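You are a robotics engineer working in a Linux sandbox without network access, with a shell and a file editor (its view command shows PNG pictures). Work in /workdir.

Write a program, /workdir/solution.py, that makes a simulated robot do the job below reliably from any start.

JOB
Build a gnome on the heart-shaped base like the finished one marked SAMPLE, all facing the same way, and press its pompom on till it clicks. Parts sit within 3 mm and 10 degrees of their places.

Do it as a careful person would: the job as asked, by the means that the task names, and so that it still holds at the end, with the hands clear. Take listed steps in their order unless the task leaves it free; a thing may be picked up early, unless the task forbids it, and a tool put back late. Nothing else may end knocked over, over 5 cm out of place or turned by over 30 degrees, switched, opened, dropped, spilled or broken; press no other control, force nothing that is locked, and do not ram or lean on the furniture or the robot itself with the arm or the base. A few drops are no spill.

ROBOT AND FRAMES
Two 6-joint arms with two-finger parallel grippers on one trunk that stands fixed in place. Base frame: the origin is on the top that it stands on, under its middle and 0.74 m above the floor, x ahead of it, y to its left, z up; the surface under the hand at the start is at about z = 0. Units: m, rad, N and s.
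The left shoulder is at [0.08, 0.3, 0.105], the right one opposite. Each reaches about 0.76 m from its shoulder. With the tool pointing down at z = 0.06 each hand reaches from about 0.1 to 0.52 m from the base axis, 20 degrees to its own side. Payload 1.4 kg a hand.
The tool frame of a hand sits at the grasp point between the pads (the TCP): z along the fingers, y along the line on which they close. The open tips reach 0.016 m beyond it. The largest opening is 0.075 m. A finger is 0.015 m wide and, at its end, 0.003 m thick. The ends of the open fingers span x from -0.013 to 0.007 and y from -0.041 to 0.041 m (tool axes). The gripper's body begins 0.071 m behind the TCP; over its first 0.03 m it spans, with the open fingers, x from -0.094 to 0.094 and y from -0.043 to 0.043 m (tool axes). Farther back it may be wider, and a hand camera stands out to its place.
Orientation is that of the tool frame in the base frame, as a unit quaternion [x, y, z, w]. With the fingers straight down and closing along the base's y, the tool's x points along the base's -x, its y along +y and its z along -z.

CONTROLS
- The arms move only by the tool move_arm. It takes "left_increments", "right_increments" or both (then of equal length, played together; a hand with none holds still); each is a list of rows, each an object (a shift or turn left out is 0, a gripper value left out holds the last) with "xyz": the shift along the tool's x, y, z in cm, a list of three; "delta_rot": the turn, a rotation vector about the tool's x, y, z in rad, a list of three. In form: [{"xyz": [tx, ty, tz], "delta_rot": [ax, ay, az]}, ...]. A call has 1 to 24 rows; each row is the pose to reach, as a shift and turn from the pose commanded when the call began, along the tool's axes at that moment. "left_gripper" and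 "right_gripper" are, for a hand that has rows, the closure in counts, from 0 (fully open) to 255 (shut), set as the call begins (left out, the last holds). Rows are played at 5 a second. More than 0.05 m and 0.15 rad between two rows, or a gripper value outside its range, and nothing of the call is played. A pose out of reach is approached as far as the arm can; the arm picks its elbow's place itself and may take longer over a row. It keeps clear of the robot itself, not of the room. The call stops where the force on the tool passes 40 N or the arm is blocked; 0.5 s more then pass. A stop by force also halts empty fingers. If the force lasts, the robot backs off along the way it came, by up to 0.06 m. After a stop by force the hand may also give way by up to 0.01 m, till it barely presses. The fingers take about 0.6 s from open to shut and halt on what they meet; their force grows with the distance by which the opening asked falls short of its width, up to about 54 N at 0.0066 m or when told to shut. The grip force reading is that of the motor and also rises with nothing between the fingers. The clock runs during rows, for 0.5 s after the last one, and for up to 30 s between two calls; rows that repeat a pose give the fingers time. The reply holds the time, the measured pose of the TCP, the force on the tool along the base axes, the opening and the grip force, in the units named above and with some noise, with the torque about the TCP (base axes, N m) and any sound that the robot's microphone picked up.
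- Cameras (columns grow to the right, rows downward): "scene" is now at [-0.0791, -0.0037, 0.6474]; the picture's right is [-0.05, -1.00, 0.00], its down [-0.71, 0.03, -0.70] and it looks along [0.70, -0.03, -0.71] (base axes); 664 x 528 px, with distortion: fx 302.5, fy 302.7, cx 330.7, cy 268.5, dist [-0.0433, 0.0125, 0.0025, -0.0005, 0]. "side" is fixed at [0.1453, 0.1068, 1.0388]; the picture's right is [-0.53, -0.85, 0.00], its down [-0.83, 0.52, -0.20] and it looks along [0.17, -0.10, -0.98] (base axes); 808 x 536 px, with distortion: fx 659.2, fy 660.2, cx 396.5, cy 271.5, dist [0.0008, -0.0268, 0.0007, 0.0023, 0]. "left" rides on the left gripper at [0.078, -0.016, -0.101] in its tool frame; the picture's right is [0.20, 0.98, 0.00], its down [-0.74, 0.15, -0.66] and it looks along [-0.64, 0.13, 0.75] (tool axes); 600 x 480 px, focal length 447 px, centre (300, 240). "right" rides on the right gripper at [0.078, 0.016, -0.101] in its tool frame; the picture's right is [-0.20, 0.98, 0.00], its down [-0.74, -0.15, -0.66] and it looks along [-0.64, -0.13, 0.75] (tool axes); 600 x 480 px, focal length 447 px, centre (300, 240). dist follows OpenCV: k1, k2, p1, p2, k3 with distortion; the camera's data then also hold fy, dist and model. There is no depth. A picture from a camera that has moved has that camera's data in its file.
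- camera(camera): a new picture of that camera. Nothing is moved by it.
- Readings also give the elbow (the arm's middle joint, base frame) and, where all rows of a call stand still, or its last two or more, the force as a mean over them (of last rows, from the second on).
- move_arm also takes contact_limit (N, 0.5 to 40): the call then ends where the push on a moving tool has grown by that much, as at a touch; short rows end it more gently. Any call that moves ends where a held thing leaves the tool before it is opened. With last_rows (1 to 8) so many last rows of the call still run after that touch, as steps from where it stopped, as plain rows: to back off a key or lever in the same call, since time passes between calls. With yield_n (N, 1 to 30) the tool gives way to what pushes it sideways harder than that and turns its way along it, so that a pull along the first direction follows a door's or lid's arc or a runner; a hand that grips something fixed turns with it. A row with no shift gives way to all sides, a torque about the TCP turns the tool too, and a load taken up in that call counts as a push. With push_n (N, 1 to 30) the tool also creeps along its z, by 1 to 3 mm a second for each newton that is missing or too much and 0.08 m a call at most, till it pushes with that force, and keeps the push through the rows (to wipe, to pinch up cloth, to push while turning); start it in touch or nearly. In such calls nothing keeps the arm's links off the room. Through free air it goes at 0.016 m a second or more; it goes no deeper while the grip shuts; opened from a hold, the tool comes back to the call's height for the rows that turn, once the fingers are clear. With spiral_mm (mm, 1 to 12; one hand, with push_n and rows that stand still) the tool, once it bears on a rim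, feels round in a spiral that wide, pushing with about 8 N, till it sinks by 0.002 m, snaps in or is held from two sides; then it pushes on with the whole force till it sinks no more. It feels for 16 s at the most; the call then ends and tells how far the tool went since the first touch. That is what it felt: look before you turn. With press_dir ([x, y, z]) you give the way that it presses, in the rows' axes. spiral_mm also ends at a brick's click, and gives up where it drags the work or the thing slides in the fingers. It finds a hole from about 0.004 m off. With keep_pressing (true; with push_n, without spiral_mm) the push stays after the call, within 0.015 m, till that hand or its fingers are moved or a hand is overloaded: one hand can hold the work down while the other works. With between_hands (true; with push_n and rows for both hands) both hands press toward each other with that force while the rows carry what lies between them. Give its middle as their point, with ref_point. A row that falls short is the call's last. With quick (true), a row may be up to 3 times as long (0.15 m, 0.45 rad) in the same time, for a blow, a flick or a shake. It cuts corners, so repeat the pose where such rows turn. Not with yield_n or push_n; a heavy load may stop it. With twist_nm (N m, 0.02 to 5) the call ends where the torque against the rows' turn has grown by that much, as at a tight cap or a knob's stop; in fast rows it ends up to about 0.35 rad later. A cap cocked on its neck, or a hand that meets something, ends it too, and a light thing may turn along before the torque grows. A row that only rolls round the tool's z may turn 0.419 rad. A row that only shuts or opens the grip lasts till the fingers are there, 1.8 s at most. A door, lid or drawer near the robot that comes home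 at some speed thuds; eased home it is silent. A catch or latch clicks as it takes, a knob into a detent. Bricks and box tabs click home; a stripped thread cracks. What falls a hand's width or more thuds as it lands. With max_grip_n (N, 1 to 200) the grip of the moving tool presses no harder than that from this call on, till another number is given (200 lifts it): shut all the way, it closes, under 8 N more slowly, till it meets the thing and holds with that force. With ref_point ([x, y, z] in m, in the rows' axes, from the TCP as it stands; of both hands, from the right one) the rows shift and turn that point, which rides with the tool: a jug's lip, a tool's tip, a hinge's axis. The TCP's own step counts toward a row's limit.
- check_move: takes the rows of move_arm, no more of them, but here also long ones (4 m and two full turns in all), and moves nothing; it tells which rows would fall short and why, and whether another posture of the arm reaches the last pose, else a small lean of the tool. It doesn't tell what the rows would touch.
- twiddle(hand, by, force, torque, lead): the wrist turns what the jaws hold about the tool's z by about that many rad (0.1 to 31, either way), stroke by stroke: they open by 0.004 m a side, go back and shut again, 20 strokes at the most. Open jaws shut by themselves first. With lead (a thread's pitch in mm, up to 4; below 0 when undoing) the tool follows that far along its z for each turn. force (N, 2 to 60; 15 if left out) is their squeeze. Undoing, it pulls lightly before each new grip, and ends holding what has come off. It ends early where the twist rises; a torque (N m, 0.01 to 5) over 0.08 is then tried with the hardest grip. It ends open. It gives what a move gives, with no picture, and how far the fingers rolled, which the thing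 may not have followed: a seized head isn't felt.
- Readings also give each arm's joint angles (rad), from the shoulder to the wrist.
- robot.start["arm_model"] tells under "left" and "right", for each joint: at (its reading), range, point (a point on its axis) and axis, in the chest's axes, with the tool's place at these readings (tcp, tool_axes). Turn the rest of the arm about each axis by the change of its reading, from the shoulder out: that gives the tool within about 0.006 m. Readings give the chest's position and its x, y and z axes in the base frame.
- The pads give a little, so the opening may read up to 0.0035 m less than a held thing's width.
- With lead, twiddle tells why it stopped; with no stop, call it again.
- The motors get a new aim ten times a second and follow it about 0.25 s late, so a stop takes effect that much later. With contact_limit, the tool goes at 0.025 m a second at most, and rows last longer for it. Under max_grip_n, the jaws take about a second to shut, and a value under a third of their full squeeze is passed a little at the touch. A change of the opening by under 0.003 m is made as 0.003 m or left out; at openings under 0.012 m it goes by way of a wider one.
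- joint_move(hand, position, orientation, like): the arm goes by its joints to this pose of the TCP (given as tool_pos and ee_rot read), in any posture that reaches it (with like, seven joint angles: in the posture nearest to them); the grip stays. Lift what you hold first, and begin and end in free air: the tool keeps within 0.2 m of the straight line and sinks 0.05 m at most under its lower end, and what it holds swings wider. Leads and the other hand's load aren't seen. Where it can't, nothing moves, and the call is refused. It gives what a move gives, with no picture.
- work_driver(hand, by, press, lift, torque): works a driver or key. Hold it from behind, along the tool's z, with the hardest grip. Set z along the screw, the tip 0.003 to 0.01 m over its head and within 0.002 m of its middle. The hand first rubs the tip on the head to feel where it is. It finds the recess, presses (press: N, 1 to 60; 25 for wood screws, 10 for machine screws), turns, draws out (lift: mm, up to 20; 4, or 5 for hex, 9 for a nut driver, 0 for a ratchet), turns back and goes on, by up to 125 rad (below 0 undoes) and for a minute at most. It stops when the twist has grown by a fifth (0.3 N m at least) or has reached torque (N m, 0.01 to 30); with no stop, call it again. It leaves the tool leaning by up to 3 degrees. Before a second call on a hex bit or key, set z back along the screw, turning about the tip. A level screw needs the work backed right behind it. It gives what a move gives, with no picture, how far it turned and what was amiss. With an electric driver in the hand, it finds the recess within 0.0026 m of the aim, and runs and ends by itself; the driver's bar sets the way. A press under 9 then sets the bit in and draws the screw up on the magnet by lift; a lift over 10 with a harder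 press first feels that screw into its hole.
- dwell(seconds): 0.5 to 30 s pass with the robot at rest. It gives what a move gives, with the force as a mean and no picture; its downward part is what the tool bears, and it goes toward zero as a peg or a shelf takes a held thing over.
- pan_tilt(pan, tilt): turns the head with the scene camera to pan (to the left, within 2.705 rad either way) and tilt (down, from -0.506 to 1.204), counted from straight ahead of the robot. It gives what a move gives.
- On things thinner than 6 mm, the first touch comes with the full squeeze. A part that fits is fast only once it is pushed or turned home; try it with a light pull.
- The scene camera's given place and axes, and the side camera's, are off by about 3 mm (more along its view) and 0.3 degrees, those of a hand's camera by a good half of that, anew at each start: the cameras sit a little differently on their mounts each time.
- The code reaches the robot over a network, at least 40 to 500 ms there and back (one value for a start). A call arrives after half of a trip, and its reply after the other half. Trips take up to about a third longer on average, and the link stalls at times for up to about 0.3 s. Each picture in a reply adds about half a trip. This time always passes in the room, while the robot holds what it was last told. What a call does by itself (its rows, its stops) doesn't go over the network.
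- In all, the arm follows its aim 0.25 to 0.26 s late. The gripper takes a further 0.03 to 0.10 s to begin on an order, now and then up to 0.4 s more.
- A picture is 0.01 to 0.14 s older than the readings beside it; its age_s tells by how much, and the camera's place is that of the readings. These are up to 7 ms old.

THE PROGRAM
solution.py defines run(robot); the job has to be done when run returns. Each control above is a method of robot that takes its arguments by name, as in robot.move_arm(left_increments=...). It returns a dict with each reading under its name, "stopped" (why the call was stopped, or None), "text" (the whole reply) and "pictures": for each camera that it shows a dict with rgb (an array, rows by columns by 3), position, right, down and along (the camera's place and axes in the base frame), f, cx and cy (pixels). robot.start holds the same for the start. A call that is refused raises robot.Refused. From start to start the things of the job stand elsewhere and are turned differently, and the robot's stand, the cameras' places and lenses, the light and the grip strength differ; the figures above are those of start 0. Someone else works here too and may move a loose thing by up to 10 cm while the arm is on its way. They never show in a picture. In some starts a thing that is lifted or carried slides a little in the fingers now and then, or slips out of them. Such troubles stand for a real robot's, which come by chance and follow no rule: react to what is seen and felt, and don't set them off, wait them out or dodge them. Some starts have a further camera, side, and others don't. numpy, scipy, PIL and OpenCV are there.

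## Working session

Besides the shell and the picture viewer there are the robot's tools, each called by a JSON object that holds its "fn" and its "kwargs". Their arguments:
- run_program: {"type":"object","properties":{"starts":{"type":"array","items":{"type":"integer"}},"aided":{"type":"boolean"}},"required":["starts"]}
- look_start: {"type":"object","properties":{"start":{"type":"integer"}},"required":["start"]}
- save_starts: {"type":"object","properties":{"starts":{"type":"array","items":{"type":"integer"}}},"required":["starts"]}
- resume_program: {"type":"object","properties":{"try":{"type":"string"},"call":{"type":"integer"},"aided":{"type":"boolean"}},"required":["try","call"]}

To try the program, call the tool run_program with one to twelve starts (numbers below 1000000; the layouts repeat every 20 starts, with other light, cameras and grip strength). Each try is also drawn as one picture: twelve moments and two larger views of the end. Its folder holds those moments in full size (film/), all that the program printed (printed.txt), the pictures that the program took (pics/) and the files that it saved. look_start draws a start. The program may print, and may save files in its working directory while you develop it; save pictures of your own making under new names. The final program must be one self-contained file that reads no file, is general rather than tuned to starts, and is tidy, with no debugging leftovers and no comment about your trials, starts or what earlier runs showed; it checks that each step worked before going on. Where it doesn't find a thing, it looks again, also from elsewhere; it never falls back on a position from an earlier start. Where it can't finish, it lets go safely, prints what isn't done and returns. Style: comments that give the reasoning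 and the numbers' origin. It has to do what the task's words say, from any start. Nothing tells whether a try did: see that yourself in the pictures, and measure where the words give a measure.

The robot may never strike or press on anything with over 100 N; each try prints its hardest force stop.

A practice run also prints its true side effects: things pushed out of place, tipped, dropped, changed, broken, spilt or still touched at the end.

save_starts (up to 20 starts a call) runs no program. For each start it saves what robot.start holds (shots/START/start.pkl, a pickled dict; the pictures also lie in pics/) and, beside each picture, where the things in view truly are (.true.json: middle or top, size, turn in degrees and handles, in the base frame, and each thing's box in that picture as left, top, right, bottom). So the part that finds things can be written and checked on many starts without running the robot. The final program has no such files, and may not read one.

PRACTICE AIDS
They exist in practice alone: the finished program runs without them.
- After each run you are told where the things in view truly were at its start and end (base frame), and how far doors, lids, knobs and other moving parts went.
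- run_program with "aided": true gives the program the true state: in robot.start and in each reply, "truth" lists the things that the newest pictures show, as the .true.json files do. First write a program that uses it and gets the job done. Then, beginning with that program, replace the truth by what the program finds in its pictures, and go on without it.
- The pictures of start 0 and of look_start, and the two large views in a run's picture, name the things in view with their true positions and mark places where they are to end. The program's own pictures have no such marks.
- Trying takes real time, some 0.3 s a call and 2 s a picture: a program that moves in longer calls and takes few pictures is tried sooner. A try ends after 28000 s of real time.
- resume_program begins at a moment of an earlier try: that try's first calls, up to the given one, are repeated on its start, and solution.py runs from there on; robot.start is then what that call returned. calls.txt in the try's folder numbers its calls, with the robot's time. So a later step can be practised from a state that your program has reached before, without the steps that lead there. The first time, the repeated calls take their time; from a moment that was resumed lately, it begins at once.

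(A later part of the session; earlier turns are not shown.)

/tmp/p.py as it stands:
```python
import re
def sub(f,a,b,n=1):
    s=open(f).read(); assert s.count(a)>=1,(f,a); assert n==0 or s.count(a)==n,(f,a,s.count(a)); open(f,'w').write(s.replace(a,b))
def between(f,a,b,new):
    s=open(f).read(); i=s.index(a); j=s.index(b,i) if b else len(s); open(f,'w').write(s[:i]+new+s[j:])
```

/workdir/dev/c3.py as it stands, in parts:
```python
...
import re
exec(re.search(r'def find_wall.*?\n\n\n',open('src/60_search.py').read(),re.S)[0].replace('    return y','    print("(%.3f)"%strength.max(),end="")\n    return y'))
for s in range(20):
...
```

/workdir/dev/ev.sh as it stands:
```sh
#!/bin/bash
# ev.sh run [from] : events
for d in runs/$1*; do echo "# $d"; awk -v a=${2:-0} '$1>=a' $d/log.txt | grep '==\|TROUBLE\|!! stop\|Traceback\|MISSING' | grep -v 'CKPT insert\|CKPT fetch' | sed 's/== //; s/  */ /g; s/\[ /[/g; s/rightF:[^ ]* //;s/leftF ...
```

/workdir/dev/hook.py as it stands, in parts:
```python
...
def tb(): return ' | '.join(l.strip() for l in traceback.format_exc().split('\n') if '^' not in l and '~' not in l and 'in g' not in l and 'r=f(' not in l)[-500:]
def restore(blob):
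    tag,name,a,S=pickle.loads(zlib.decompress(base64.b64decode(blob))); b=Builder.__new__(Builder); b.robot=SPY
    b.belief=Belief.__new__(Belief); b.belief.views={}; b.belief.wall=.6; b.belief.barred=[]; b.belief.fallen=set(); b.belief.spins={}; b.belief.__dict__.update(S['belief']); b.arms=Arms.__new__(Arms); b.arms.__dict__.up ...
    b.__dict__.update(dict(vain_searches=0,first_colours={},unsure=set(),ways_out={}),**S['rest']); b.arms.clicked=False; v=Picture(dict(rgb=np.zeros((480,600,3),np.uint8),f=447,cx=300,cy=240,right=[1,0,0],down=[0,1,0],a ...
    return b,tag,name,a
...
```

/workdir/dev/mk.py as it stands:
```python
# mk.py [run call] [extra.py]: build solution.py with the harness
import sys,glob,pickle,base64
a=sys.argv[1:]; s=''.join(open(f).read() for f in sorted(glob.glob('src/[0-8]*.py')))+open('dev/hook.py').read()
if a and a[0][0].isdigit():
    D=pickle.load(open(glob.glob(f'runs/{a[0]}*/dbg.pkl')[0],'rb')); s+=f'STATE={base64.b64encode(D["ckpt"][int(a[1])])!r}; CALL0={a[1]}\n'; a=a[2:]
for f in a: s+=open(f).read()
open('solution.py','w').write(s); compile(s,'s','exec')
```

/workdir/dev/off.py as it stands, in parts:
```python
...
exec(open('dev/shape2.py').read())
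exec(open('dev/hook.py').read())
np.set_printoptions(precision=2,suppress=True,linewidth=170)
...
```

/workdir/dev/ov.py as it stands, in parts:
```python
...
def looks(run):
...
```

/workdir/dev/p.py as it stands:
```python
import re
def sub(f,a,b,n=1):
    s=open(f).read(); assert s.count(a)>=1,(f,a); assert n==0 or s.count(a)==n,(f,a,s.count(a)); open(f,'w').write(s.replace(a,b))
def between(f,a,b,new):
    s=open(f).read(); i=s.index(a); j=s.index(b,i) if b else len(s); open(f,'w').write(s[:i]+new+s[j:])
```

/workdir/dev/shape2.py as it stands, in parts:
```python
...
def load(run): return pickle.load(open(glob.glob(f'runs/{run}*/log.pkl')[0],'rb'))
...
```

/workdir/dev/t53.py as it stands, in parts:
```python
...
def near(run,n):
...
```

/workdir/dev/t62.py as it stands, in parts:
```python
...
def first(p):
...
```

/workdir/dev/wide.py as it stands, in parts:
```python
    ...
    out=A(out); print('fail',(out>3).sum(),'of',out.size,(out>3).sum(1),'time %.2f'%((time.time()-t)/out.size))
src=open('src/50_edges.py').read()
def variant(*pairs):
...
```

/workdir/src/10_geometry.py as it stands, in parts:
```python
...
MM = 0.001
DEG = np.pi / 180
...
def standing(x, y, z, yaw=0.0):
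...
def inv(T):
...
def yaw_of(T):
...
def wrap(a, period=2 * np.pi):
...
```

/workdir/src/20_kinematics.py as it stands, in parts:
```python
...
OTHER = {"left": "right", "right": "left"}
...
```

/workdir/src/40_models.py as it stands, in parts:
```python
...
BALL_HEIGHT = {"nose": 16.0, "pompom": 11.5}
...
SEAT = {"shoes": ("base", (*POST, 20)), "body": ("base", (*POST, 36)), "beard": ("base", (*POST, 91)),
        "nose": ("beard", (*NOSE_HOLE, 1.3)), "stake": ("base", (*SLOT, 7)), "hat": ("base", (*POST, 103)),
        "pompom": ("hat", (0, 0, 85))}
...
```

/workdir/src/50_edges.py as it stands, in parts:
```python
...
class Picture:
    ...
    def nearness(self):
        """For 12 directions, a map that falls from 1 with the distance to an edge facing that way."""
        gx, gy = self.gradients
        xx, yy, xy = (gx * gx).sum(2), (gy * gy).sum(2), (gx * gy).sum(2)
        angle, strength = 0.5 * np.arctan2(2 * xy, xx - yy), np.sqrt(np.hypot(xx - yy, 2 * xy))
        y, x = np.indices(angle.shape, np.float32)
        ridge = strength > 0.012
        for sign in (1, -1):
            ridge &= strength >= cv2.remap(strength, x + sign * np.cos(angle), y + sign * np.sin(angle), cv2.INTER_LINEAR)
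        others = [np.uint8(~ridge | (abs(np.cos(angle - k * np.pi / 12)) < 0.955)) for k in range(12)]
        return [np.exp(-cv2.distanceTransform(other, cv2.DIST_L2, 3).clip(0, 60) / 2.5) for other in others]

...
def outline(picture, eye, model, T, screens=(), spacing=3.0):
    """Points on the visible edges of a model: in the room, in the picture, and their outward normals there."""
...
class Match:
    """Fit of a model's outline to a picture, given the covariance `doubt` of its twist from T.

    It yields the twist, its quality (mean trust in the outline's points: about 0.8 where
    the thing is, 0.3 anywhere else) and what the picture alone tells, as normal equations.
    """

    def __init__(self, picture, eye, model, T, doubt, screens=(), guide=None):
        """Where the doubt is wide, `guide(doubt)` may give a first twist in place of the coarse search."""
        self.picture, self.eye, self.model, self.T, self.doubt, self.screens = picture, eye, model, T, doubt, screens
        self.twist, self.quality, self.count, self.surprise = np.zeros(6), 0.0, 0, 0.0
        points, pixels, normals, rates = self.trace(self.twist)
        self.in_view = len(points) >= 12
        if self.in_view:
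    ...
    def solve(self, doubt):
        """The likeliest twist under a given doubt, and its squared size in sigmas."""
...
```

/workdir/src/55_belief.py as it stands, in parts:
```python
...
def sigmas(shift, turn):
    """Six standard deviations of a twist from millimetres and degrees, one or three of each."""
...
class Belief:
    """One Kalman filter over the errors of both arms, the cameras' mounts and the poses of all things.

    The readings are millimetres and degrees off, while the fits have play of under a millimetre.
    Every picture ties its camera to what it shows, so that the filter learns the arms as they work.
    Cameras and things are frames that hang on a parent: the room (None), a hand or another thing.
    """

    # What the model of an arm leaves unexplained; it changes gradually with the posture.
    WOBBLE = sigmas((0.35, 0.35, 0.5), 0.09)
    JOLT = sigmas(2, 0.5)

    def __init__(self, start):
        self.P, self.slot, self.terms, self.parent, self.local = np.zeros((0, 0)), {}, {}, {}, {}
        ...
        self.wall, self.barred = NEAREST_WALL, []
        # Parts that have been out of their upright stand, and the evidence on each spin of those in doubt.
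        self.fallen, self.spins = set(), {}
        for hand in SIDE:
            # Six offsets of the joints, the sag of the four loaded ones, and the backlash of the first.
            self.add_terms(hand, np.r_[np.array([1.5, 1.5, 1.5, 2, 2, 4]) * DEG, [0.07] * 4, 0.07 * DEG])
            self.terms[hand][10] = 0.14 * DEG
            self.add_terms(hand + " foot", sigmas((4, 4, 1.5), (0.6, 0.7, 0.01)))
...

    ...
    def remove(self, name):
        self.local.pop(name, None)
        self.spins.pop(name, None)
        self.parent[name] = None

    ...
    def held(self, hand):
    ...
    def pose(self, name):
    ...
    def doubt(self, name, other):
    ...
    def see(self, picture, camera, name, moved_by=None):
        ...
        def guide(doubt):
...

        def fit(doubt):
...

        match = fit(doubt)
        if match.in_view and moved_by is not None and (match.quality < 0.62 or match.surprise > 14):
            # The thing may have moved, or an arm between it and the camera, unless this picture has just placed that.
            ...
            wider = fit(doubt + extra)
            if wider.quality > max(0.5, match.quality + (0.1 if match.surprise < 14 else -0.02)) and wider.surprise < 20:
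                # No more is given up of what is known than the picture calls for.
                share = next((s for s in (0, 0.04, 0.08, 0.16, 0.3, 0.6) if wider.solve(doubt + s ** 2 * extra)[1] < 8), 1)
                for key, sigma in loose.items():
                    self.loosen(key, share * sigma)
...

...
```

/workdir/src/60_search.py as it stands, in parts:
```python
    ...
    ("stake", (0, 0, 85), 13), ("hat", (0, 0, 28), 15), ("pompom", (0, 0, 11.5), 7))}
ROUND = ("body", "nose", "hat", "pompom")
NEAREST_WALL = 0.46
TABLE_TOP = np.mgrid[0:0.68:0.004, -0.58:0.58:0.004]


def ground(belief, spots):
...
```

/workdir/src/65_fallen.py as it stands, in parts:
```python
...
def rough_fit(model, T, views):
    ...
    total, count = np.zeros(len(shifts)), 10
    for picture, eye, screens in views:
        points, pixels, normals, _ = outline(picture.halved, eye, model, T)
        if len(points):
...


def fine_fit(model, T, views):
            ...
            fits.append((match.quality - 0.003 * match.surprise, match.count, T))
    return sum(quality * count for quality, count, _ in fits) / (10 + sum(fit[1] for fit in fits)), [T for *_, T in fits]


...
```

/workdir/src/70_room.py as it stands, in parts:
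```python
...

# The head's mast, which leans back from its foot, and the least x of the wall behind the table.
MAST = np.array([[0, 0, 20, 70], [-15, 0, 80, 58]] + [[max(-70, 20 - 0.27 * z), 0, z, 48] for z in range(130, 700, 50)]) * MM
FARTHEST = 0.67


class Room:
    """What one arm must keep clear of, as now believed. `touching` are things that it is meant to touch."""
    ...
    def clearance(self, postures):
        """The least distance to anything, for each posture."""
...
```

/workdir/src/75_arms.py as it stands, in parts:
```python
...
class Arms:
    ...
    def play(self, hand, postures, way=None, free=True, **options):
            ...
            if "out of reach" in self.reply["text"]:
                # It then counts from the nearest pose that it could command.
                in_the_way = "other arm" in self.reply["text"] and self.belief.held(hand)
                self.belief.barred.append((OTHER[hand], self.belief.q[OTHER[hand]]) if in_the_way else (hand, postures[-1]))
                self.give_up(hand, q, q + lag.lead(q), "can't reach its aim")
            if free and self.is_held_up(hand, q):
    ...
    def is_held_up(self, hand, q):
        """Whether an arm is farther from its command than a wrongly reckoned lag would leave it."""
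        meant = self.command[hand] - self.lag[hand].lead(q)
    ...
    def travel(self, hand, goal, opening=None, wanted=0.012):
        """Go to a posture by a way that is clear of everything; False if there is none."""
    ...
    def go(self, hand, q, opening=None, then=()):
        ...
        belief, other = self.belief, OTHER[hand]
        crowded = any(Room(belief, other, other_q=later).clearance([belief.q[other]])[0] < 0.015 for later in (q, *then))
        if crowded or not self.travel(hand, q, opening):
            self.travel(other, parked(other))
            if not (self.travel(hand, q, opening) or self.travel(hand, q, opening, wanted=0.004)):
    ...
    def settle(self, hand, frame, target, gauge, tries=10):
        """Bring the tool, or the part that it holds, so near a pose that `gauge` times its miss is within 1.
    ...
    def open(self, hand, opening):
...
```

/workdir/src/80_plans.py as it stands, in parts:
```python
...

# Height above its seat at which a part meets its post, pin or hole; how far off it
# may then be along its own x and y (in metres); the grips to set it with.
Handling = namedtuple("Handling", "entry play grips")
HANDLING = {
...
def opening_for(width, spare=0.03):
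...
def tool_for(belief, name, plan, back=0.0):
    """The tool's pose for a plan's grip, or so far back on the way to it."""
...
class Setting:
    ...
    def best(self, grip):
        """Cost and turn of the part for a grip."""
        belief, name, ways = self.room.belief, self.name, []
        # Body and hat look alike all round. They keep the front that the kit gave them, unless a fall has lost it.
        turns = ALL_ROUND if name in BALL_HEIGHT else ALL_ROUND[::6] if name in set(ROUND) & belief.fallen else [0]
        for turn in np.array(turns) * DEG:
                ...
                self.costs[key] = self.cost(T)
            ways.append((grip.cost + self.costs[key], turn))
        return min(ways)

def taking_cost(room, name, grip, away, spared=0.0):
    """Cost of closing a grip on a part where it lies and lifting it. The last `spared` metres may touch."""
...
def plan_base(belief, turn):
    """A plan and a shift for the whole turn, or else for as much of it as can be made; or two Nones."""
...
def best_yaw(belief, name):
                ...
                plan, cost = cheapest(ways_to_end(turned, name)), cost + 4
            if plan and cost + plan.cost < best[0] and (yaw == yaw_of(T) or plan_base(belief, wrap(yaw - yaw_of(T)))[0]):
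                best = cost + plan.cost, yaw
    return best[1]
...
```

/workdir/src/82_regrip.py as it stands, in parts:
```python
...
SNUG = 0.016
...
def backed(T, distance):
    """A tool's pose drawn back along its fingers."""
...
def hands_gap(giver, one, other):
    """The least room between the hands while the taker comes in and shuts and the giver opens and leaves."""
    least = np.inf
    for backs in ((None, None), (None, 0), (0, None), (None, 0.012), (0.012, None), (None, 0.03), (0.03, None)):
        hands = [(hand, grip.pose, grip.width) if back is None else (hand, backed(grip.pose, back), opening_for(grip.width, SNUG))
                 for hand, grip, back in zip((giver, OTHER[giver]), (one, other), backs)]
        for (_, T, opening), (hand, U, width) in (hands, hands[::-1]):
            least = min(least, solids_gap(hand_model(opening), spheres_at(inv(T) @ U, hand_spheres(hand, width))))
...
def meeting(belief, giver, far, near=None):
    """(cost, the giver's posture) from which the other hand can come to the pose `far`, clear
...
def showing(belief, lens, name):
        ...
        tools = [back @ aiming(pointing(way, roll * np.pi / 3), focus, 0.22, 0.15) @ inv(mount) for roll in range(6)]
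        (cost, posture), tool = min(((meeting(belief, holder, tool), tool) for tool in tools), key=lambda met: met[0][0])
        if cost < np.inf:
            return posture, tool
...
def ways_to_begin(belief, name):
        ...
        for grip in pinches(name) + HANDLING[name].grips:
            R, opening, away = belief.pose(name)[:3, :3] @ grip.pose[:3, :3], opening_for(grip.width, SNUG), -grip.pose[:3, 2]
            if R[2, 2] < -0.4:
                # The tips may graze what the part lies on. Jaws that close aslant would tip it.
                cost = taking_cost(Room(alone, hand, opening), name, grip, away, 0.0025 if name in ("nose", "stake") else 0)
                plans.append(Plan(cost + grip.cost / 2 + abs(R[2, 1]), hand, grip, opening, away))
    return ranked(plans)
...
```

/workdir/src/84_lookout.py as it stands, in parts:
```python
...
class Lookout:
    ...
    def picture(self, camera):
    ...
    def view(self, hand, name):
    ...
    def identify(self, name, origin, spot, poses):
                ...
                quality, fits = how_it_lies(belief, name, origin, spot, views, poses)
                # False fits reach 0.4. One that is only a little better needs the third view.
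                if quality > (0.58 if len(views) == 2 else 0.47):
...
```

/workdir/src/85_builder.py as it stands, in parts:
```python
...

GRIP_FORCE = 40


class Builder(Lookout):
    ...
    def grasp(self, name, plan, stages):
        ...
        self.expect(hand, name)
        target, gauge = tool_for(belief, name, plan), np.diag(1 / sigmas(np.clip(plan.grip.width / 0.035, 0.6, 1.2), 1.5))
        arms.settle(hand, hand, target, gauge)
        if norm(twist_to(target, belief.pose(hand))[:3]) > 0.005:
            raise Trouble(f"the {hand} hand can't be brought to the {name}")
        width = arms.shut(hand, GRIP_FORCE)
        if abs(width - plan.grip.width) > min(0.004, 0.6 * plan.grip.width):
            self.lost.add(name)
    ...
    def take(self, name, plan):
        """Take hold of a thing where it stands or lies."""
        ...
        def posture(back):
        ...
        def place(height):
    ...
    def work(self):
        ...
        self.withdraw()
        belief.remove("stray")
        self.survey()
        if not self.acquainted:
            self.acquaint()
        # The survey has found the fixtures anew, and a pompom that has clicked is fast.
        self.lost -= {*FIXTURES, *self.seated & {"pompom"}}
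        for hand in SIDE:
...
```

```bash
cd /workdir && cat > /tmp/e.py <<'EOF'
exec(open('dev/p.py').read())
f='src/50_edges.py'
sub(f,'''        ridge = strength > 0.012
        for sign in (1, -1):
            ridge &= strength >= cv2.remap(strength, x + sign * np.cos(angle), y + sign * np.sin(angle), cv2.INTER_LINEAR)
        others = [np.uint8(~ridge | (abs(np.cos(angle - k * np.pi / 12)) < 0.955)) for k in range(12)]
''','''        # An edge is a ridge of the gradient that stands clear of the grain. It counts for directions within 17 degrees.
        ridge, dx, dy = strength > 0.012, np.cos(angle), np.sin(angle)
        for sign in (1, -1):
            ridge &= strength >= cv2.remap(strength, x + sign * dx, y + sign * dy, cv2.INTER_LINEAR)
        others = [np.uint8(~ridge | (abs(np.cos(angle - k * np.pi / 12)) < np.cos(17 * DEG))) for k in range(12)]
''')
sub(f,'''    It yields the twist, its quality (mean trust in the outline's points: about 0.8 where
    the thing is, 0.3 anywhere else) and what the picture alone tells, as normal equations.
''','''    It yields the twist, its quality (mean trust in the outline's points: about 0.8 where the thing is,
    0.3 anywhere else), its surprise (chi squared, of six degrees of freedom: over 14 is rare by chance)
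    and what the picture alone tells, as normal equations.
''')
f='src/55_belief.py'
sub(f,'''            if wider.quality > max(0.5, match.quality + (0.1 if match.surprise < 14 else -0.02)) and wider.surprise < 20:
                # No more is given up of what is known than the picture calls for.
                share = next((s for s in (0, 0.04, 0.08, 0.16, 0.3, 0.6) if wider.solve(doubt + s ** 2 * extra)[1] < 8), 1)
''','''            to_beat = max(0.5, match.quality + (0.1 if match.surprise < 14 else -0.02))
            if wider.quality > to_beat and wider.surprise < 20:
                # No more is given up of what is known than the picture calls for.
                shares = (0, 0.04, 0.08, 0.16, 0.3, 0.6)
                share = next((s for s in shares if wider.solve(doubt + s ** 2 * extra)[1] < 8), 1)
''')
sub(f,'''        match = fit(doubt)
        if match.in_view''','''        # Between a true fit's quality of 0.8 and chance's 0.3, one under 0.62 is doubted and one under 0.45 refused.
        match = fit(doubt)
        if match.in_view''')
sub(f,'''    # What the model of an arm leaves unexplained; it changes gradually with the posture.
    WOBBLE = sigmas((0.35, 0.35, 0.5), 0.09)
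''','''    # What the model of an arm leaves unexplained: it changes gradually with the posture, or at once under a load.
    WOBBLE = sigmas((0.35, 0.35, 0.5), 0.09)
''')
sub(f,'''        # Parts that have been out of their upright stand, and the evidence on each spin of those in doubt.
        self.fallen, self.spins = set(), {}
''','''        # Parts that have been lost, the poses in which they last were, and the evidence on each spin that is in doubt.
        self.fallen, self.last_known, self.spins = set(), {}, {}
''')
sub(f,'''            # Six offsets of the joints, the sag of the four loaded ones, and the backlash of the first.
''','''            # Six offsets of the joints, the sag of the four loaded ones, and the backlash of the first.
            # Together they come to the 2 to 6 degrees by which the robot's fingertips are said to be off.
''')
sub(f,'''        self.local.pop(name, None)
''','''        if name in self.local:
            self.last_known[name] = self.pose(name)
            del self.local[name]
''')
f='src/60_search.py'
sub(f,'''ROUND = ("body", "nose", "hat", "pompom")
NEAREST_WALL = 0.46
TABLE_TOP''','''ROUND = ("body", "nose", "hat", "pompom")
# Until the wall on the left is seen, it is taken to be as near as the left arm's own foot and sweep allow.
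NEAREST_WALL = 0.46
# All that the arms can reach, in steps of about 1.5 pixels of the head's picture.
TABLE_TOP''')
f='src/65_fallen.py'
sub(f,'''    for picture, eye, screens in views:
        points, pixels, normals, _ = outline(picture.halved''','''    for picture, eye, _ in views:
        points, pixels, normals, _ = outline(picture.halved''')
sub(f,'''    return sum(quality * count for quality, count, _ in fits) / (10 + sum(fit[1] for fit in fits)), [T for *_, T in fits]
''','''    qualities, counts, poses = zip(*fits)
    # Ten points more keep a short outline from winning by luck.
    return np.dot(qualities, counts) / (10 + sum(counts)), poses
''')
f='src/70_room.py'
sub(f,'''# The head's mast, which leans back from its foot, and the least x of the wall behind the table.
MAST = np.array([[0, 0, 20, 70], [-15, 0, 80, 58]] + [[max(-70, 20 - 0.27 * z), 0, z, 48] for z in range(130, 700, 50)]) * MM
FARTHEST = 0.67
''','''# The head's mast, which leans back from its foot.
MAST = np.array([[0, 0, 20, 70], [-15, 0, 80, 58]]
                + [[max(-70, 20 - 0.27 * z), 0, z, 48] for z in range(130, 700, 50)]) * MM
# A wall may stand right behind the table, so nothing goes farther ahead than this.
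FARTHEST = 0.67
''')
f='src/75_arms.py'
sub(f,'''                # It then counts from the nearest pose that it could command.
                in_the_way = "other arm" in self.reply["text"] and self.belief.held(hand)
                self.belief.barred.append((OTHER[hand], self.belief.q[OTHER[hand]]) if in_the_way else (hand, postures[-1]))
''','''                # A hand that carries something has the right of way; otherwise its own aim is given up.
                if "other arm" in self.reply["text"] and self.belief.held(hand):
                    self.belief.barred.append((OTHER[hand], self.belief.q[OTHER[hand]]))
                else:
                    self.belief.barred.append((hand, postures[-1]))
                # The robot then counts from the nearest pose that it could command.
''')
sub(f,'''        crowded = any(Room(belief, other, other_q=later).clearance([belief.q[other]])[0] < 0.015 for later in (q, *then))
        if crowded or not self.travel(hand, q, opening):
''','''        room = min(Room(belief, other, other_q=later).clearance([belief.q[other]])[0] for later in (q, *then))
        if room < 0.015 or not self.travel(hand, q, opening):
''')
sub(f,'''        """Whether an arm is farther from its command than a wrongly reckoned lag would leave it."""''','''        """Whether an arm is farther from its command than a wrongly reckoned lag, of 0.03 rad at most, leaves it."""''')
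f='src/80_plans.py'
sub(f,'''            if plan and cost + plan.cost < best[0] and (yaw == yaw_of(T) or plan_base(belief, wrap(yaw - yaw_of(T)))[0]):
''','''            turn = wrap(yaw - yaw_of(T))
            if plan and cost + plan.cost < best[0] and (turn == 0 or plan_base(belief, turn)[0]):
''')
sub(f,'''        # Body and hat look alike all round. They keep the front that the kit gave them, unless a fall has lost it.
''','''        # Body and hat look alike all round. They keep the front that the kit gave them, unless a fall makes that hard.
''')
sub(f,'''            ways.append((grip.cost + self.costs[key], turn))
''','''            ways.append((grip.cost + self.costs[key] + (turn != 0 and name not in BALL_HEIGHT), turn))
''')
sub(f,'''# Height above its seat at which a part meets its post, pin or hole; how far off it
# may then be along its own x and y (in metres); the grips to set it with.
''','''# Height above its seat at which a part meets its post, pin or hole; how far off it may then be along its own
# x and y, by the play and chamfer of the fit; the grips to set it with, which lean so that the post passes the gripper.
''')
f='src/82_regrip.py'
sub(f,'''        hands = [(hand, grip.pose, grip.width) if back is None else (hand, backed(grip.pose, back), opening_for(grip.width, SNUG))
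                 for hand, grip, back in zip((giver, OTHER[giver]), (one, other), backs)]
''','''        hands = [(hand, backed(grip.pose, back or 0), grip.width if back is None else opening_for(grip.width, SNUG))
                 for hand, grip, back in zip((giver, OTHER[giver]), (one, other), backs)]
''')
sub(f,'''    least = np.inf
    for backs in''','''    least = np.inf
    # At each stage a hand is either shut on the part (None) or open and so far back.
    for backs in''')
sub(f,'''        (cost, posture), tool = min(((meeting(belief, holder, tool), tool) for tool in tools), key=lambda met: met[0][0])
''','''        cost, posture, tool = min(((*meeting(belief, holder, tool), tool) for tool in tools), key=lambda met: met[0])
''')
sub(f,'''            R, opening, away = belief.pose(name)[:3, :3] @ grip.pose[:3, :3], opening_for(grip.width, SNUG), -grip.pose[:3, 2]
            if R[2, 2] < -0.4:
                # The tips may graze what the part lies on. Jaws that close aslant would tip it.
                cost = taking_cost(Room(alone, hand, opening), name, grip, away, 0.0025 if name in ("nose", "stake") else 0)
''','''            R, opening = belief.pose(name)[:3, :3] @ grip.pose[:3, :3], opening_for(grip.width, SNUG)
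            if R[2, 2] < -0.4:
                # The tips may graze what a thin part lies on. Jaws that close aslant would tip it.
                away, spared = -grip.pose[:3, 2], 0.0025 if name in ("nose", "stake") else 0
                cost = taking_cost(Room(alone, hand, opening), name, grip, away, spared)
''')
f='src/84_lookout.py'
sub(f,'''        belief.remove("stray")
        belief.place(name, hand''','''        belief.remove("stray")
        if name in ("body", "hat"):
            # They have no front to be seen, so they are taken to have turned as little as may be.
            spin = standing(0, 0, 0, yaw_of(inv(fits[-1]) @ belief.last_known[name]))
            fits = [T @ spin for T in fits]
        belief.place(name, hand''')
sub(f,'''                # False fits reach 0.4. One that is only a little better needs the third view.''','''                # The best of so many false fits comes to 0.4. One that is only a little better needs the third view.''')
f='src/85_builder.py'
sub(f,'''GRIP_FORCE = 40
''','''# Newtons. The parts are hard, and two pads at this squeeze bear the 25 N that the pompom may take.
GRIP_FORCE = 40
''')
sub(f,'''        target, gauge = tool_for(belief, name, plan), np.diag(1 / sigmas(np.clip(plan.grip.width / 0.035, 0.6, 1.2), 1.5))
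        arms.settle(hand, hand, target, gauge)
''','''        # A small part leaves less of the pads to spare, and so wants 0.6 mm where a large one takes 1.2 mm.
        target, within = tool_for(belief, name, plan), np.clip(plan.grip.width / 0.035, 0.6, 1.2)
        arms.settle(hand, hand, target, np.diag(1 / sigmas(within, 1.5)))
''')
sub(f,'''        if abs(width - plan.grip.width) >''','''        # The opening may read up to 3.5 mm short.
        if abs(width - plan.grip.width) >''')
sub('dev/hook.py',"b.belief.fallen=set();","b.belief.fallen=set(); b.belief.last_known={n:np.eye(4) for n in SEAT};")
EOF
python3 /tmp/e.py && awk 'length>120{print FILENAME": "FNR": "length": "$0}' src/*.py; cat dev/off.py; python3 dev/mk.py
```

```text
# offline access to checkpoints
exec(open('dev/shape2.py').read())
exec(open('dev/hook.py').read())
np.set_printoptions(precision=2,suppress=True,linewidth=170)
class _S: start=None; n=0; t=0
SPY=_S()
def state(run,call):
    global BUILDER
    D=pickle.load(open(glob.glob(f'runs/{run}*/dbg.pkl')[0],'rb')); r=restore(base64.b64encode(D['ckpt'][call])); BUILDER=r[0]; return r
```

```bash
cd /workdir && python3 - <<'EOF'
exec(open('dev/p.py').read())
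sub('src/60_search.py',"# Until the wall on the left is seen, it is taken to be as near as the left arm's own foot and sweep allow.","# A wall stands on the left, beyond the arm. Until it is seen, it is taken to be this near.")
open('dev/s_big.py','w').write("DROPS=['shoes','body','beard','hat']\n")
EOF
python3 dev/mk.py dev/s_big.py dev/s_drop.py
```

```text
(no output)
```

{"fn": "run_program", "kwargs": {"starts": [67,68,69,70,71,72], "aided": true}}

```text
start 67: the program ran to its end; ended at 1313 s after 604 calls; force stops 0; side effects: none; picture: runs/050_start67/film.png
truly, at the start (base frame, m): gnome base middle [0.305, -0.038, 0.064], turned -158.0 degrees; gnome shoe block middle [0.247, 0.255, 0.023], turned -90.0 degrees; gnome body middle [0.345, 0.165, 0.043], turned -90.0 degrees; gnome beard middle [0.345, 0.255, 0.052], turned -90.0 degrees; gnome nose middle [0.13, -0.036, 0.013], turned -146.0 degrees; gnome hat middle [0.342, -0.411, 0.075], turned -58.0 degrees; heart stake middle [0.306, -0.316, 0.054], turned -58.0 degrees; pink pompom middle [0.217, -0.4, 0.04], turned -58.0 degrees; beard board middle [0.295, 0.21, 0.041], turned -90.0 degrees; sample gnome middle [0.557, -0.306, 0.121], turned -88.0 degrees; hat board middle [0.266, -0.393, 0.014], turned -58.0 degrees
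truly, at the end (base frame, m): gnome base middle [0.305, -0.043, 0.064], turned -88.0 degrees; gnome shoe block middle [0.311, -0.029, 0.028], turned -89.0 degrees; gnome body middle [0.323, -0.029, 0.064], turned 0.0 degrees; gnome beard middle [0.313, -0.029, 0.074], turned -89.0 degrees; gnome nose middle [0.289, -0.03, 0.105], turned 169.0 degrees; gnome hat middle [0.323, -0.029, 0.15], turned -88.0 degrees; heart stake middle [0.337, -0.094, 0.058], turned -88.0 degrees; pink pompom middle [0.323, -0.029, 0.2], turned 47.0 degrees; hat board middle [0.266, -0.393, 0.014], turned -58.0 degrees; beard board middle [0.295, 0.21, 0.041], turned -90.0 degrees; sample gnome middle [0.557, -0.306, 0.121], turned -88.0 degrees
 41  103 TROUBLE test drop
164  355 TROUBLE test drop
258  541 TROUBLE test drop
268  565 TROUBLE neither hand's camera shows the beard
304  674 TROUBLE the left camera doesn't show the beard where it should be
305  676 !! stopped in row 1 (left hand): the held thing left the tool; the commanded pose is now the measured one 
305  676 TROUBLE the left arm was stopped: stopped in row 1 (left hand): the held thing left the tool; the commanded pose is now the measured one
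458  999 TROUBLE test drop
604 1313 == END None

start 68: the program ran to its end; ended at 1117 s after 526 calls; force stops 0; side effects: none; picture: runs/050_start68/film.png
truly, at the start (base frame, m): gnome base middle [0.259, -0.034, 0.064], turned 10.0 degrees; gnome shoe block middle [0.247, 0.355, 0.023], turned -90.0 degrees; gnome body middle [0.345, 0.265, 0.043], turned -90.0 degrees; gnome beard middle [0.345, 0.355, 0.052], turned -90.0 degrees; gnome nose middle [0.397, 0.088, 0.013], turned -115.0 degrees; gnome hat middle [0.343, -0.357, 0.075], turned -89.0 degrees; heart stake middle [0.361, -0.257, 0.054], turned -89.0 degrees; pink pompom middle [0.242, -0.283, 0.04], turned -89.0 degrees; beard board middle [0.295, 0.31, 0.041], turned -90.0 degrees; hat board middle [0.287, -0.303, 0.014], turned -89.0 degrees; sample gnome middle [0.553, -0.22, 0.121], turned -112.0 degrees
truly, at the end (base frame, m): gnome base middle [0.26, -0.04, 0.064], turned -113.0 degrees; gnome shoe block middle [0.27, -0.03, 0.028], turned -114.0 degrees; gnome body middle [0.282, -0.035, 0.064], turned -117.0 degrees; gnome beard middle [0.273, -0.031, 0.074], turned -113.0 degrees; gnome nose middle [0.251, -0.022, 0.105], turned -143.0 degrees; gnome hat middle [0.282, -0.035, 0.15], turned -113.0 degrees; heart stake middle [0.265, -0.099, 0.058], turned -113.0 degrees; pink pompom middle [0.282, -0.035, 0.2], turned -68.0 degrees; beard board middle [0.295, 0.31, 0.041], turned -90.0 degrees; hat board middle [0.287, -0.303, 0.014], turned -89.0 degrees; sample gnome middle [0.553, -0.22, 0.121], turned -112.0 degrees
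 61  157 TROUBLE test drop
139  321 TROUBLE test drop
215  483 TROUBLE test drop
385  820 TROUBLE test drop
526 1117 == END None

start 69: the program ran to its end; ended at 696 s after 247 calls; force stops 0; side effects: none; picture: runs/050_start69/film.png
truly, at the start (base frame, m): gnome base middle [0.305, 0.034, 0.064], turned 105.0 degrees; gnome shoe block middle [0.247, 0.355, 0.023], turned -90.0 degrees; gnome body middle [0.345, 0.265, 0.043], turned -90.0 degrees; gnome beard middle [0.345, 0.355, 0.052], turned -90.0 degrees; gnome nose middle [0.167, -0.036, 0.013], turned 61.0 degrees; gnome hat middle [0.324, -0.337, 0.075], turned -85.0 degrees; heart stake middle [0.334, -0.236, 0.054], turned -85.0 degrees; pink pompom middle [0.218, -0.271, 0.04], turned -85.0 degrees; beard board middle [0.295, 0.31, 0.041], turned -90.0 degrees; hat board middle [0.264, -0.287, 0.014], turned -85.0 degrees; sample gnome middle [0.571, -0.194, 0.121], turned -104.0 degrees
truly, at the end (base frame, m): gnome base middle [0.303, 0.031, 0.064], turned -104.0 degrees; gnome shoe block middle [0.312, 0.043, 0.028], turned -104.0 degrees; gnome body middle [0.156, 0.251, 0.026], turned -172.0 degrees; gnome beard middle [0.345, 0.355, 0.052], turned -90.0 degrees; gnome nose middle [0.167, -0.036, 0.013], turned 61.0 degrees; gnome hat middle [0.324, -0.337, 0.075], turned -85.0 degrees; heart stake middle [0.334, -0.236, 0.054], turned -85.0 degrees; pink pompom middle [0.218, -0.271, 0.04], turned -85.0 degrees; beard board middle [0.296, 0.31, 0.041], turned -90.0 degrees; hat board middle [0.264, -0.287, 0.014], turned -85.0 degrees; sample gnome middle [0.571, -0.194, 0.121], turned -104.0 degrees
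mera shows the shoes
164  402 !! stopped in row 6 (left hand): the held thing left the tool; the commanded pose is now the measured one 
164  402 TROUBLE the left arm was stopped: stopped in row 6 (left hand): the held thing left the tool; the commanded pose is now the measured one
173  421 TROUBLE test drop
194  473 TROUBLE no grip reaches the body and its place
204  514 TROUBLE no grip reaches the body and its place
214  555 TROUBLE no grip reaches the body and its place
224  596 TROUBLE no grip reaches the body and its place
234  634 TROUBLE no grip reaches the body and its place
244  674 TROUBLE no grip reaches the body and its place
244  674 == END no grip reaches the body and its place

start 70: the program ran to its end; ended at 1219 s after 581 calls; force stops 0; side effects: none; picture: runs/050_start70/film.png
truly, at the start (base frame, m): gnome base middle [0.25, -0.113, 0.064], turned -67.0 degrees; gnome shoe block middle [0.255, 0.315, 0.023], turned -96.0 degrees; gnome body middle [0.342, 0.215, 0.043], turned -96.0 degrees; gnome beard middle [0.352, 0.304, 0.052], turned -96.0 degrees; gnome nose middle [0.238, 0.226, 0.02], turned -96.0 degrees; gnome hat middle [0.354, -0.448, 0.075], turned -88.0 degrees; heart stake middle [0.371, -0.348, 0.054], turned -88.0 degrees; pink pompom middle [0.252, -0.376, 0.04], turned -88.0 degrees; beard board middle [0.297, 0.265, 0.041], turned -96.0 degrees; sample gnome middle [0.507, -0.238, 0.121], turned -91.0 degrees; hat board middle [0.298, -0.395, 0.014], turned -88.0 degrees
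truly, at the end (base frame, m): gnome base middle [0.253, -0.111, 0.064], turned -91.0 degrees; gnome shoe block middle [0.259, -0.097, 0.028], turned -91.0 degrees; gnome body middle [0.271, -0.098, 0.064], turned -93.0 degrees; gnome beard middle [0.261, -0.097, 0.074], turned -91.0 degrees; gnome nose middle [0.238, -0.097, 0.105], turned -29.0 degrees; gnome hat middle [0.271, -0.098, 0.15], turned -92.0 degrees; heart stake middle [0.282, -0.164, 0.058], turned -91.0 degrees; pink pompom middle [0.271, -0.098, 0.2], turned -3.0 degrees; hat board middle [0.298, -0.395, 0.014], turned -88.0 degrees; beard board middle [0.297, 0.264, 0.041], turned -96.0 degrees; sample gnome middle [0.507, -0.238, 0.121], turned -91.0 degrees
 53  111 TROUBLE test drop
130  280 TROUBLE test drop
204  429 TROUBLE test drop
452  930 TROUBLE test drop
581 1219 == END None

start 71: the program ran to its end; ended at 1963 s after 699 calls; force stops 0; side effects: none; picture: runs/050_start71/film.png
truly, at the start (base frame, m): gnome base middle [0.319, -0.017, 0.064], turned -126.0 degrees; gnome shoe block middle [0.297, 0.305, 0.023], turned -90.0 degrees; gnome body middle [0.395, 0.215, 0.043], turned -90.0 degrees; gnome beard middle [0.395, 0.305, 0.052], turned -90.0 degrees; gnome nose middle [0.29, 0.215, 0.02], turned -90.0 degrees; gnome hat middle [0.377, -0.471, 0.075], turned -100.0 degrees; heart stake middle [0.413, -0.376, 0.054], turned -100.0 degrees; pink pompom middle [0.291, -0.379, 0.04], turned -100.0 degrees; beard board middle [0.345, 0.26, 0.041], turned -90.0 degrees; hat board middle [0.332, -0.407, 0.014], turned -100.0 degrees; sample gnome middle [0.57, -0.234, 0.121], turned -99.0 degrees
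truly, at the end (base frame, m): gnome base middle [0.321, -0.018, 0.064], turned -100.0 degrees; gnome shoe block middle [0.329, -0.005, 0.028], turned -100.0 degrees; gnome body middle [0.341, -0.007, 0.064], turned -7.0 degrees; gnome beard middle [0.332, -0.006, 0.074], turned -99.0 degrees; gnome nose middle [0.308, -0.002, 0.105], turned -115.0 degrees; gnome hat middle [0.197, -0.529, 0.014], turned -63.0 degrees; heart stake middle [0.342, -0.074, 0.058], turned -99.0 degrees; pink pompom middle [0.163, -0.051, 0.012], turned -8.0 degrees; hat board middle [0.332, -0.407, 0.014], turned -100.0 degrees; beard board middle [0.345, 0.261, 0.041], turned -90.0 degrees; sample gnome middle [0.57, -0.234, 0.121], turned -99.0 degrees
 27   70 TROUBLE test drop
121  275 TROUBLE test drop
218  484 TROUBLE test drop
227  510 TROUBLE neither hand's camera shows the beard
393  843 TROUBLE test drop
451 1026 TROUBLE the hat can't be found
599 1684 TROUBLE neither hand's camera shows the hat
612 1720 TROUBLE neither hand's camera shows the hat
624 1753 TROUBLE neither hand's camera shows the hat
636 1786 TROUBLE neither hand's camera shows the hat
648 1819 TROUBLE neither hand's camera shows the hat
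660 1853 TROUBLE neither hand's camera shows the hat
672 1886 TROUBLE neither hand's camera shows the hat
685 1920 TROUBLE neither hand's camera shows the hat
685 1920 == END neither hand's camera shows the hat

start 72: the program ran to its end; ended at 1049 s after 340 calls; force stops 0; side effects: none; picture: runs/050_start72/film.png
truly, at the start (base frame, m): gnome base middle [0.341, -0.064, 0.064], turned 152.0 degrees; gnome shoe block middle [0.297, 0.305, 0.023], turned -90.0 degrees; gnome body middle [0.395, 0.215, 0.043], turned -90.0 degrees; gnome beard middle [0.395, 0.305, 0.052], turned -90.0 degrees; gnome nose middle [0.175, 0.1, 0.013], turned 146.0 degrees; gnome hat middle [0.383, -0.371, 0.075], turned -101.0 degrees; heart stake middle [0.421, -0.276, 0.054], turned -101.0 degrees; pink pompom middle [0.299, -0.278, 0.04], turned -101.0 degrees; beard board middle [0.345, 0.26, 0.041], turned -90.0 degrees; hat board middle [0.34, -0.306, 0.014], turned -101.0 degrees; sample gnome middle [0.604, -0.189, 0.121], turned -94.0 degrees
truly, at the end (base frame, m): gnome base middle [0.346, -0.065, 0.064], turned -94.0 degrees; gnome shoe block middle [0.352, -0.051, 0.028], turned -95.0 degrees; gnome body middle [0.365, -0.052, 0.064], turned 86.0 degrees; gnome beard middle [0.438, 0.235, 0.016], turned -89.0 degrees; gnome nose middle [0.175, 0.1, 0.013], turned 146.0 degrees; gnome hat middle [0.383, -0.371, 0.075], turned -101.0 degrees; heart stake middle [0.421, -0.276, 0.054], turned -101.0 degrees; pink pompom middle [0.299, -0.278, 0.04], turned -101.0 degrees; hat board middle [0.34, -0.306, 0.014], turned -101.0 degrees; beard board middle [0.345, 0.26, 0.041], turned -90.0 degrees
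 62  170 TROUBLE test drop
157  400 TROUBLE test drop
185  484 TROUBLE the left arm can't reach its aim
263  640 TROUBLE test drop
282  690 TROUBLE no grip reaches the beard and its place
291  744 TROUBLE no grip reaches the beard and its place
301  802 TROUBLE no grip reaches the beard and its place
311  858 TROUBLE no grip reaches the beard and its place
320  910 TROUBLE no grip reaches the beard and its place
329  962 TROUBLE no grip reaches the beard and its place
338 1015 TROUBLE no grip reaches the beard and its place
338 1015 == END no grip reaches the beard and its place
```

```bash
cd /workdir; W=150 dev/ev.sh 050_start69 140 | head -32; W=150 dev/ev.sh 050_start72 262 | head -14; W=150 dev/ev.sh 050_start71 390 | grep -v 'MISSING\|lies\|False' | head -60
```

```text
# runs/050_start69
153 383 set shoes
153 383 take body left cost 0.4 w 55 az 0 pitch 42 (world pitch 42) turn 0.0
164 402 !! stopped in row 6 (left hand): the held thing left the tool; the commanded pose is now the measured one 
164 402 TROUBLE the left arm was stopped: stopped in row 6 (left hand): the held thing left the tool; the commanded pose is now the measured one
172 420 DROP body [247.0 337.0 185.0]
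173 421 TROUBLE test drop
186 449 CKPT find body
189 454 identify body [152 268 12] [0.156, 0.251, 0.026]
194 473 lies q 0.77 10s
194 473 spin margin 36.8 best 68.0 turn 42
194 473 identified True at [147 252 26] tilt 98 yaw -26 true [156 251 26] tilt 98
194 473 TROUBLE no grip reaches the body and its place
198 497 CKPT find body
199 497 identify body [156 272 12] [0.156, 0.251, 0.026]
204 514 lies q 0.76 9s
204 514 spin margin 42.6 best 68.9 turn 0
204 514 identified True at [147 252 26] tilt 98 yaw -26 true [156 251 26] tilt 98
204 514 TROUBLE no grip reaches the body and its place
208 537 CKPT find body
209 537 identify body [152 268 12] [0.156, 0.251, 0.026]
214 555 lies q 0.77 7s
214 555 spin margin 36.0 best 66.3 turn 0
214 555 identified True at [147 252 26] tilt 98 yaw -27 true [156 251 26] tilt 98
214 555 TROUBLE no grip reaches the body and its place
218 578 CKPT find body
219 578 identify body [152 268 12] [0.156, 0.251, 0.026]
224 596 lies q 0.78 6s
224 596 spin margin 36.9 best 68.9 turn 3
224 596 identified True at [147 252 26] tilt 98 yaw -30 true [156 251 26] tilt 98
224 596 TROUBLE no grip reaches the body and its place
228 617 CKPT find body
# runs/050_start72
262 638 DROP beard [426.0 240.0 121.0]
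263 640 TROUBLE test drop
274 666 CKPT find beard
277 675 identify beard [468 228 12] [0.438, 0.235, 0.016]
282 690 lies q 0.63 32s
282 690 identified True at [438 232 17] tilt 61 yaw -69 true [438 235 16] tilt 62
282 690 TROUBLE no grip reaches the beard and its place
285 728 CKPT find beard
286 728 identify beard [460 232 12] [0.438, 0.235, 0.016]
291 744 lies q 0.63 30s
291 744 identified True at [438 232 17] tilt 62 yaw -69 true [438 235 16] tilt 62
291 744 TROUBLE no grip reaches the beard and its place
294 779 CKPT find beard
# runs/050_start71
392 841 DROP hat [379.0 -460.0 69.0]
393 843 TROUBLE test drop
404 871 CKPT find hat
406 874 identify hat [370 -474 56] [0.197, -0.529, 0.014]
413 902 identify hat [338 -9 131] [0.197, -0.529, 0.014]
451 1026 TROUBLE the hat can't be found
457 1045 CKPT find hat
458 1045 identify hat [448 -552 12] [0.197, -0.529, 0.014]
465 1076 identify hat [373 -473 56] [0.197, -0.529, 0.014]
472 1110 identify hat [339 -9 131] [0.197, -0.529, 0.014]
482 1153 identify hat [220 396 12] [0.197, -0.529, 0.014]
489 1178 identify hat [356 -544 12] [0.197, -0.529, 0.014]
496 1214 identify hat [272 392 12] [0.197, -0.529, 0.014]
507 1273 identify hat [176 496 12] [0.197, -0.529, 0.014]
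515 1306 identify hat [188 -448 12] [0.197, -0.529, 0.014]
522 1342 identify hat [244 564 12] [0.197, -0.529, 0.014]
535 1410 identify hat [156 500 12] [0.197, -0.529, 0.014]
543 1443 identify hat [320 -536 12] [0.197, -0.529, 0.014]
550 1484 identify hat [332 568 12] [0.197, -0.529, 0.014]
561 1547 identify hat [252 -528 12] [0.197, -0.529, 0.014]
573 1606 identify hat [288 -84 12] [0.197, -0.529, 0.014]
581 1638 spin margin 0.0 best 3.0 turn 42
581 1638 identified True at [339 -9 150] tilt 0 yaw -98 SPIN? true [197 -529 14] tilt 103
581 1638 take pompom right cost 0.5 w 25 az -15 pitch 42 (world pitch 42) turn 60
599 1684 TROUBLE neither hand's camera shows the hat
612 1720 TROUBLE neither hand's camera shows the hat
624 1753 TROUBLE neither hand's camera shows the hat
636 1786 TROUBLE neither hand's camera shows the hat
648 1819 TROUBLE neither hand's camera shows the hat
660 1853 TROUBLE neither hand's camera shows the hat
672 1886 TROUBLE neither hand's camera shows the hat
685 1920 TROUBLE neither hand's camera shows the hat
685 1920 END neither hand's camera shows the hat
692 1942 lay down right
```

```bash
cd /workdir && ls runs/050_start71/pics | grep scene | head -20; ls runs/050_start72/pics | grep -n "28[01]\|27[5-9]"; ls runs/050_start69/pics | grep "18[6-9]\|19[0-4]"; cat dev/ov.py
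```

```text
000_scene.json
000_scene.png
007_scene.json
007_scene.png
042_scene.json
042_scene.png
056_scene.json
056_scene.png
153_scene.json
153_scene.png
165_scene.json
165_scene.png
256_scene.json
256_scene.png
270_scene.json
270_scene.png
279_scene.json
279_scene.png
441_scene.json
441_scene.png
177:276_right.json
178:276_right.png
179:277_left.json
180:277_left.png
187_left.json
187_left.png
190_left.json
190_left.png
192_left.json
192_left.png
# ov.py run cols scale n[:x:y:half] ... : overlays of the belief on the pictures
exec(open('dev/shape2.py').read())
import sys
def looks(run):
    d=sorted(glob.glob(f'runs/{run}*'))[0]; D=pickle.load(open(d+'/dbg.pkl','rb')); out={}
    files=[f for f in sorted(glob.glob(d+'/pics/*.png'),key=lambda f:int(f.split('/')[-1].split('_')[0])) if '/000_' not in f]
    ns=D.get('pics',[e['n'] for e in D['looks']]); by=dict(zip(ns[::-1],files[::-1]))
    for e in D['looks']: e['file']=by[e['n']]; out[e['n']]=e
    return out
def pic(e): return Picture({**e['data'],'rgb':cv2.imread(e['file'])[...,::-1]})
def mods(e): return {n:(MODELS[n] if n in MODELS else hand_model(round(e['opening'][n.split()[0]],4)),T) for n,T in e['poses'].items()}
if __name__=='__main__' and 'NOOV' not in globals():
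    L=looks(sys.argv[1]); ims=[]; sc=float(sys.argv[3])
    for a in sys.argv[4:]:
        raw=a.endswith('r'); a=a.rstrip('r').split(':'); e=L[int(a[0])]; v=pic(e); z=2 if len(a)==1 else 4
        im=draw(v,e['eye'],[] if raw else list(mods(e).values()),z=z,flip=e['cam']!='scene')
        if len(a)>1:
            c=v.project(e['eye'],put(e['poses'][a[1]],A([0,0,float(a[2])*MM]))); c=(v.size-1-c if e['cam']!='scene' else c)*z; h=int(a[3])*z
            im=cv2.getRectSubPix(im,(int(2.5*h),2*h),(float(c[0]),float(c[1])))
        im=cv2.resize(im,(int(600*sc),int(480*sc)),interpolation=cv2.INTER_AREA); cv2.putText(im,a[0]+e['cam'][0],(3,14),0,.5,(0,255,255),1); ims.append(im)
    tile(ims,int(sys.argv[2]))
```

```bash
cd /workdir && python3 - <<'EOF'
exec(open('dev/shape2.py').read())
NOOV=1; exec(open('dev/ov.py').read())
ims=[]
for run,ns in (('050_start71',(406,)),('050_start72',(280,282)),('050_start69',(194,))):
    L=looks(run)
    for n in ns:
        n=min(L,key=lambda k:abs(k-n)); e=L[n]; im=cv2.imread(e['file']); im=im if e['cam']=='scene' else im[::-1,::-1]
        im=cv2.resize(im,(600,480)); cv2.putText(im,run[4:]+' '+str(n)+e['cam'][0],(3,14),0,.5,(0,255,255),1); ims.append(im)
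cv2.imwrite('v/a.png',np.vstack([np.hstack(ims[:2]),np.hstack(ims[2:])]))
EOF
```

```text
(no output)
```

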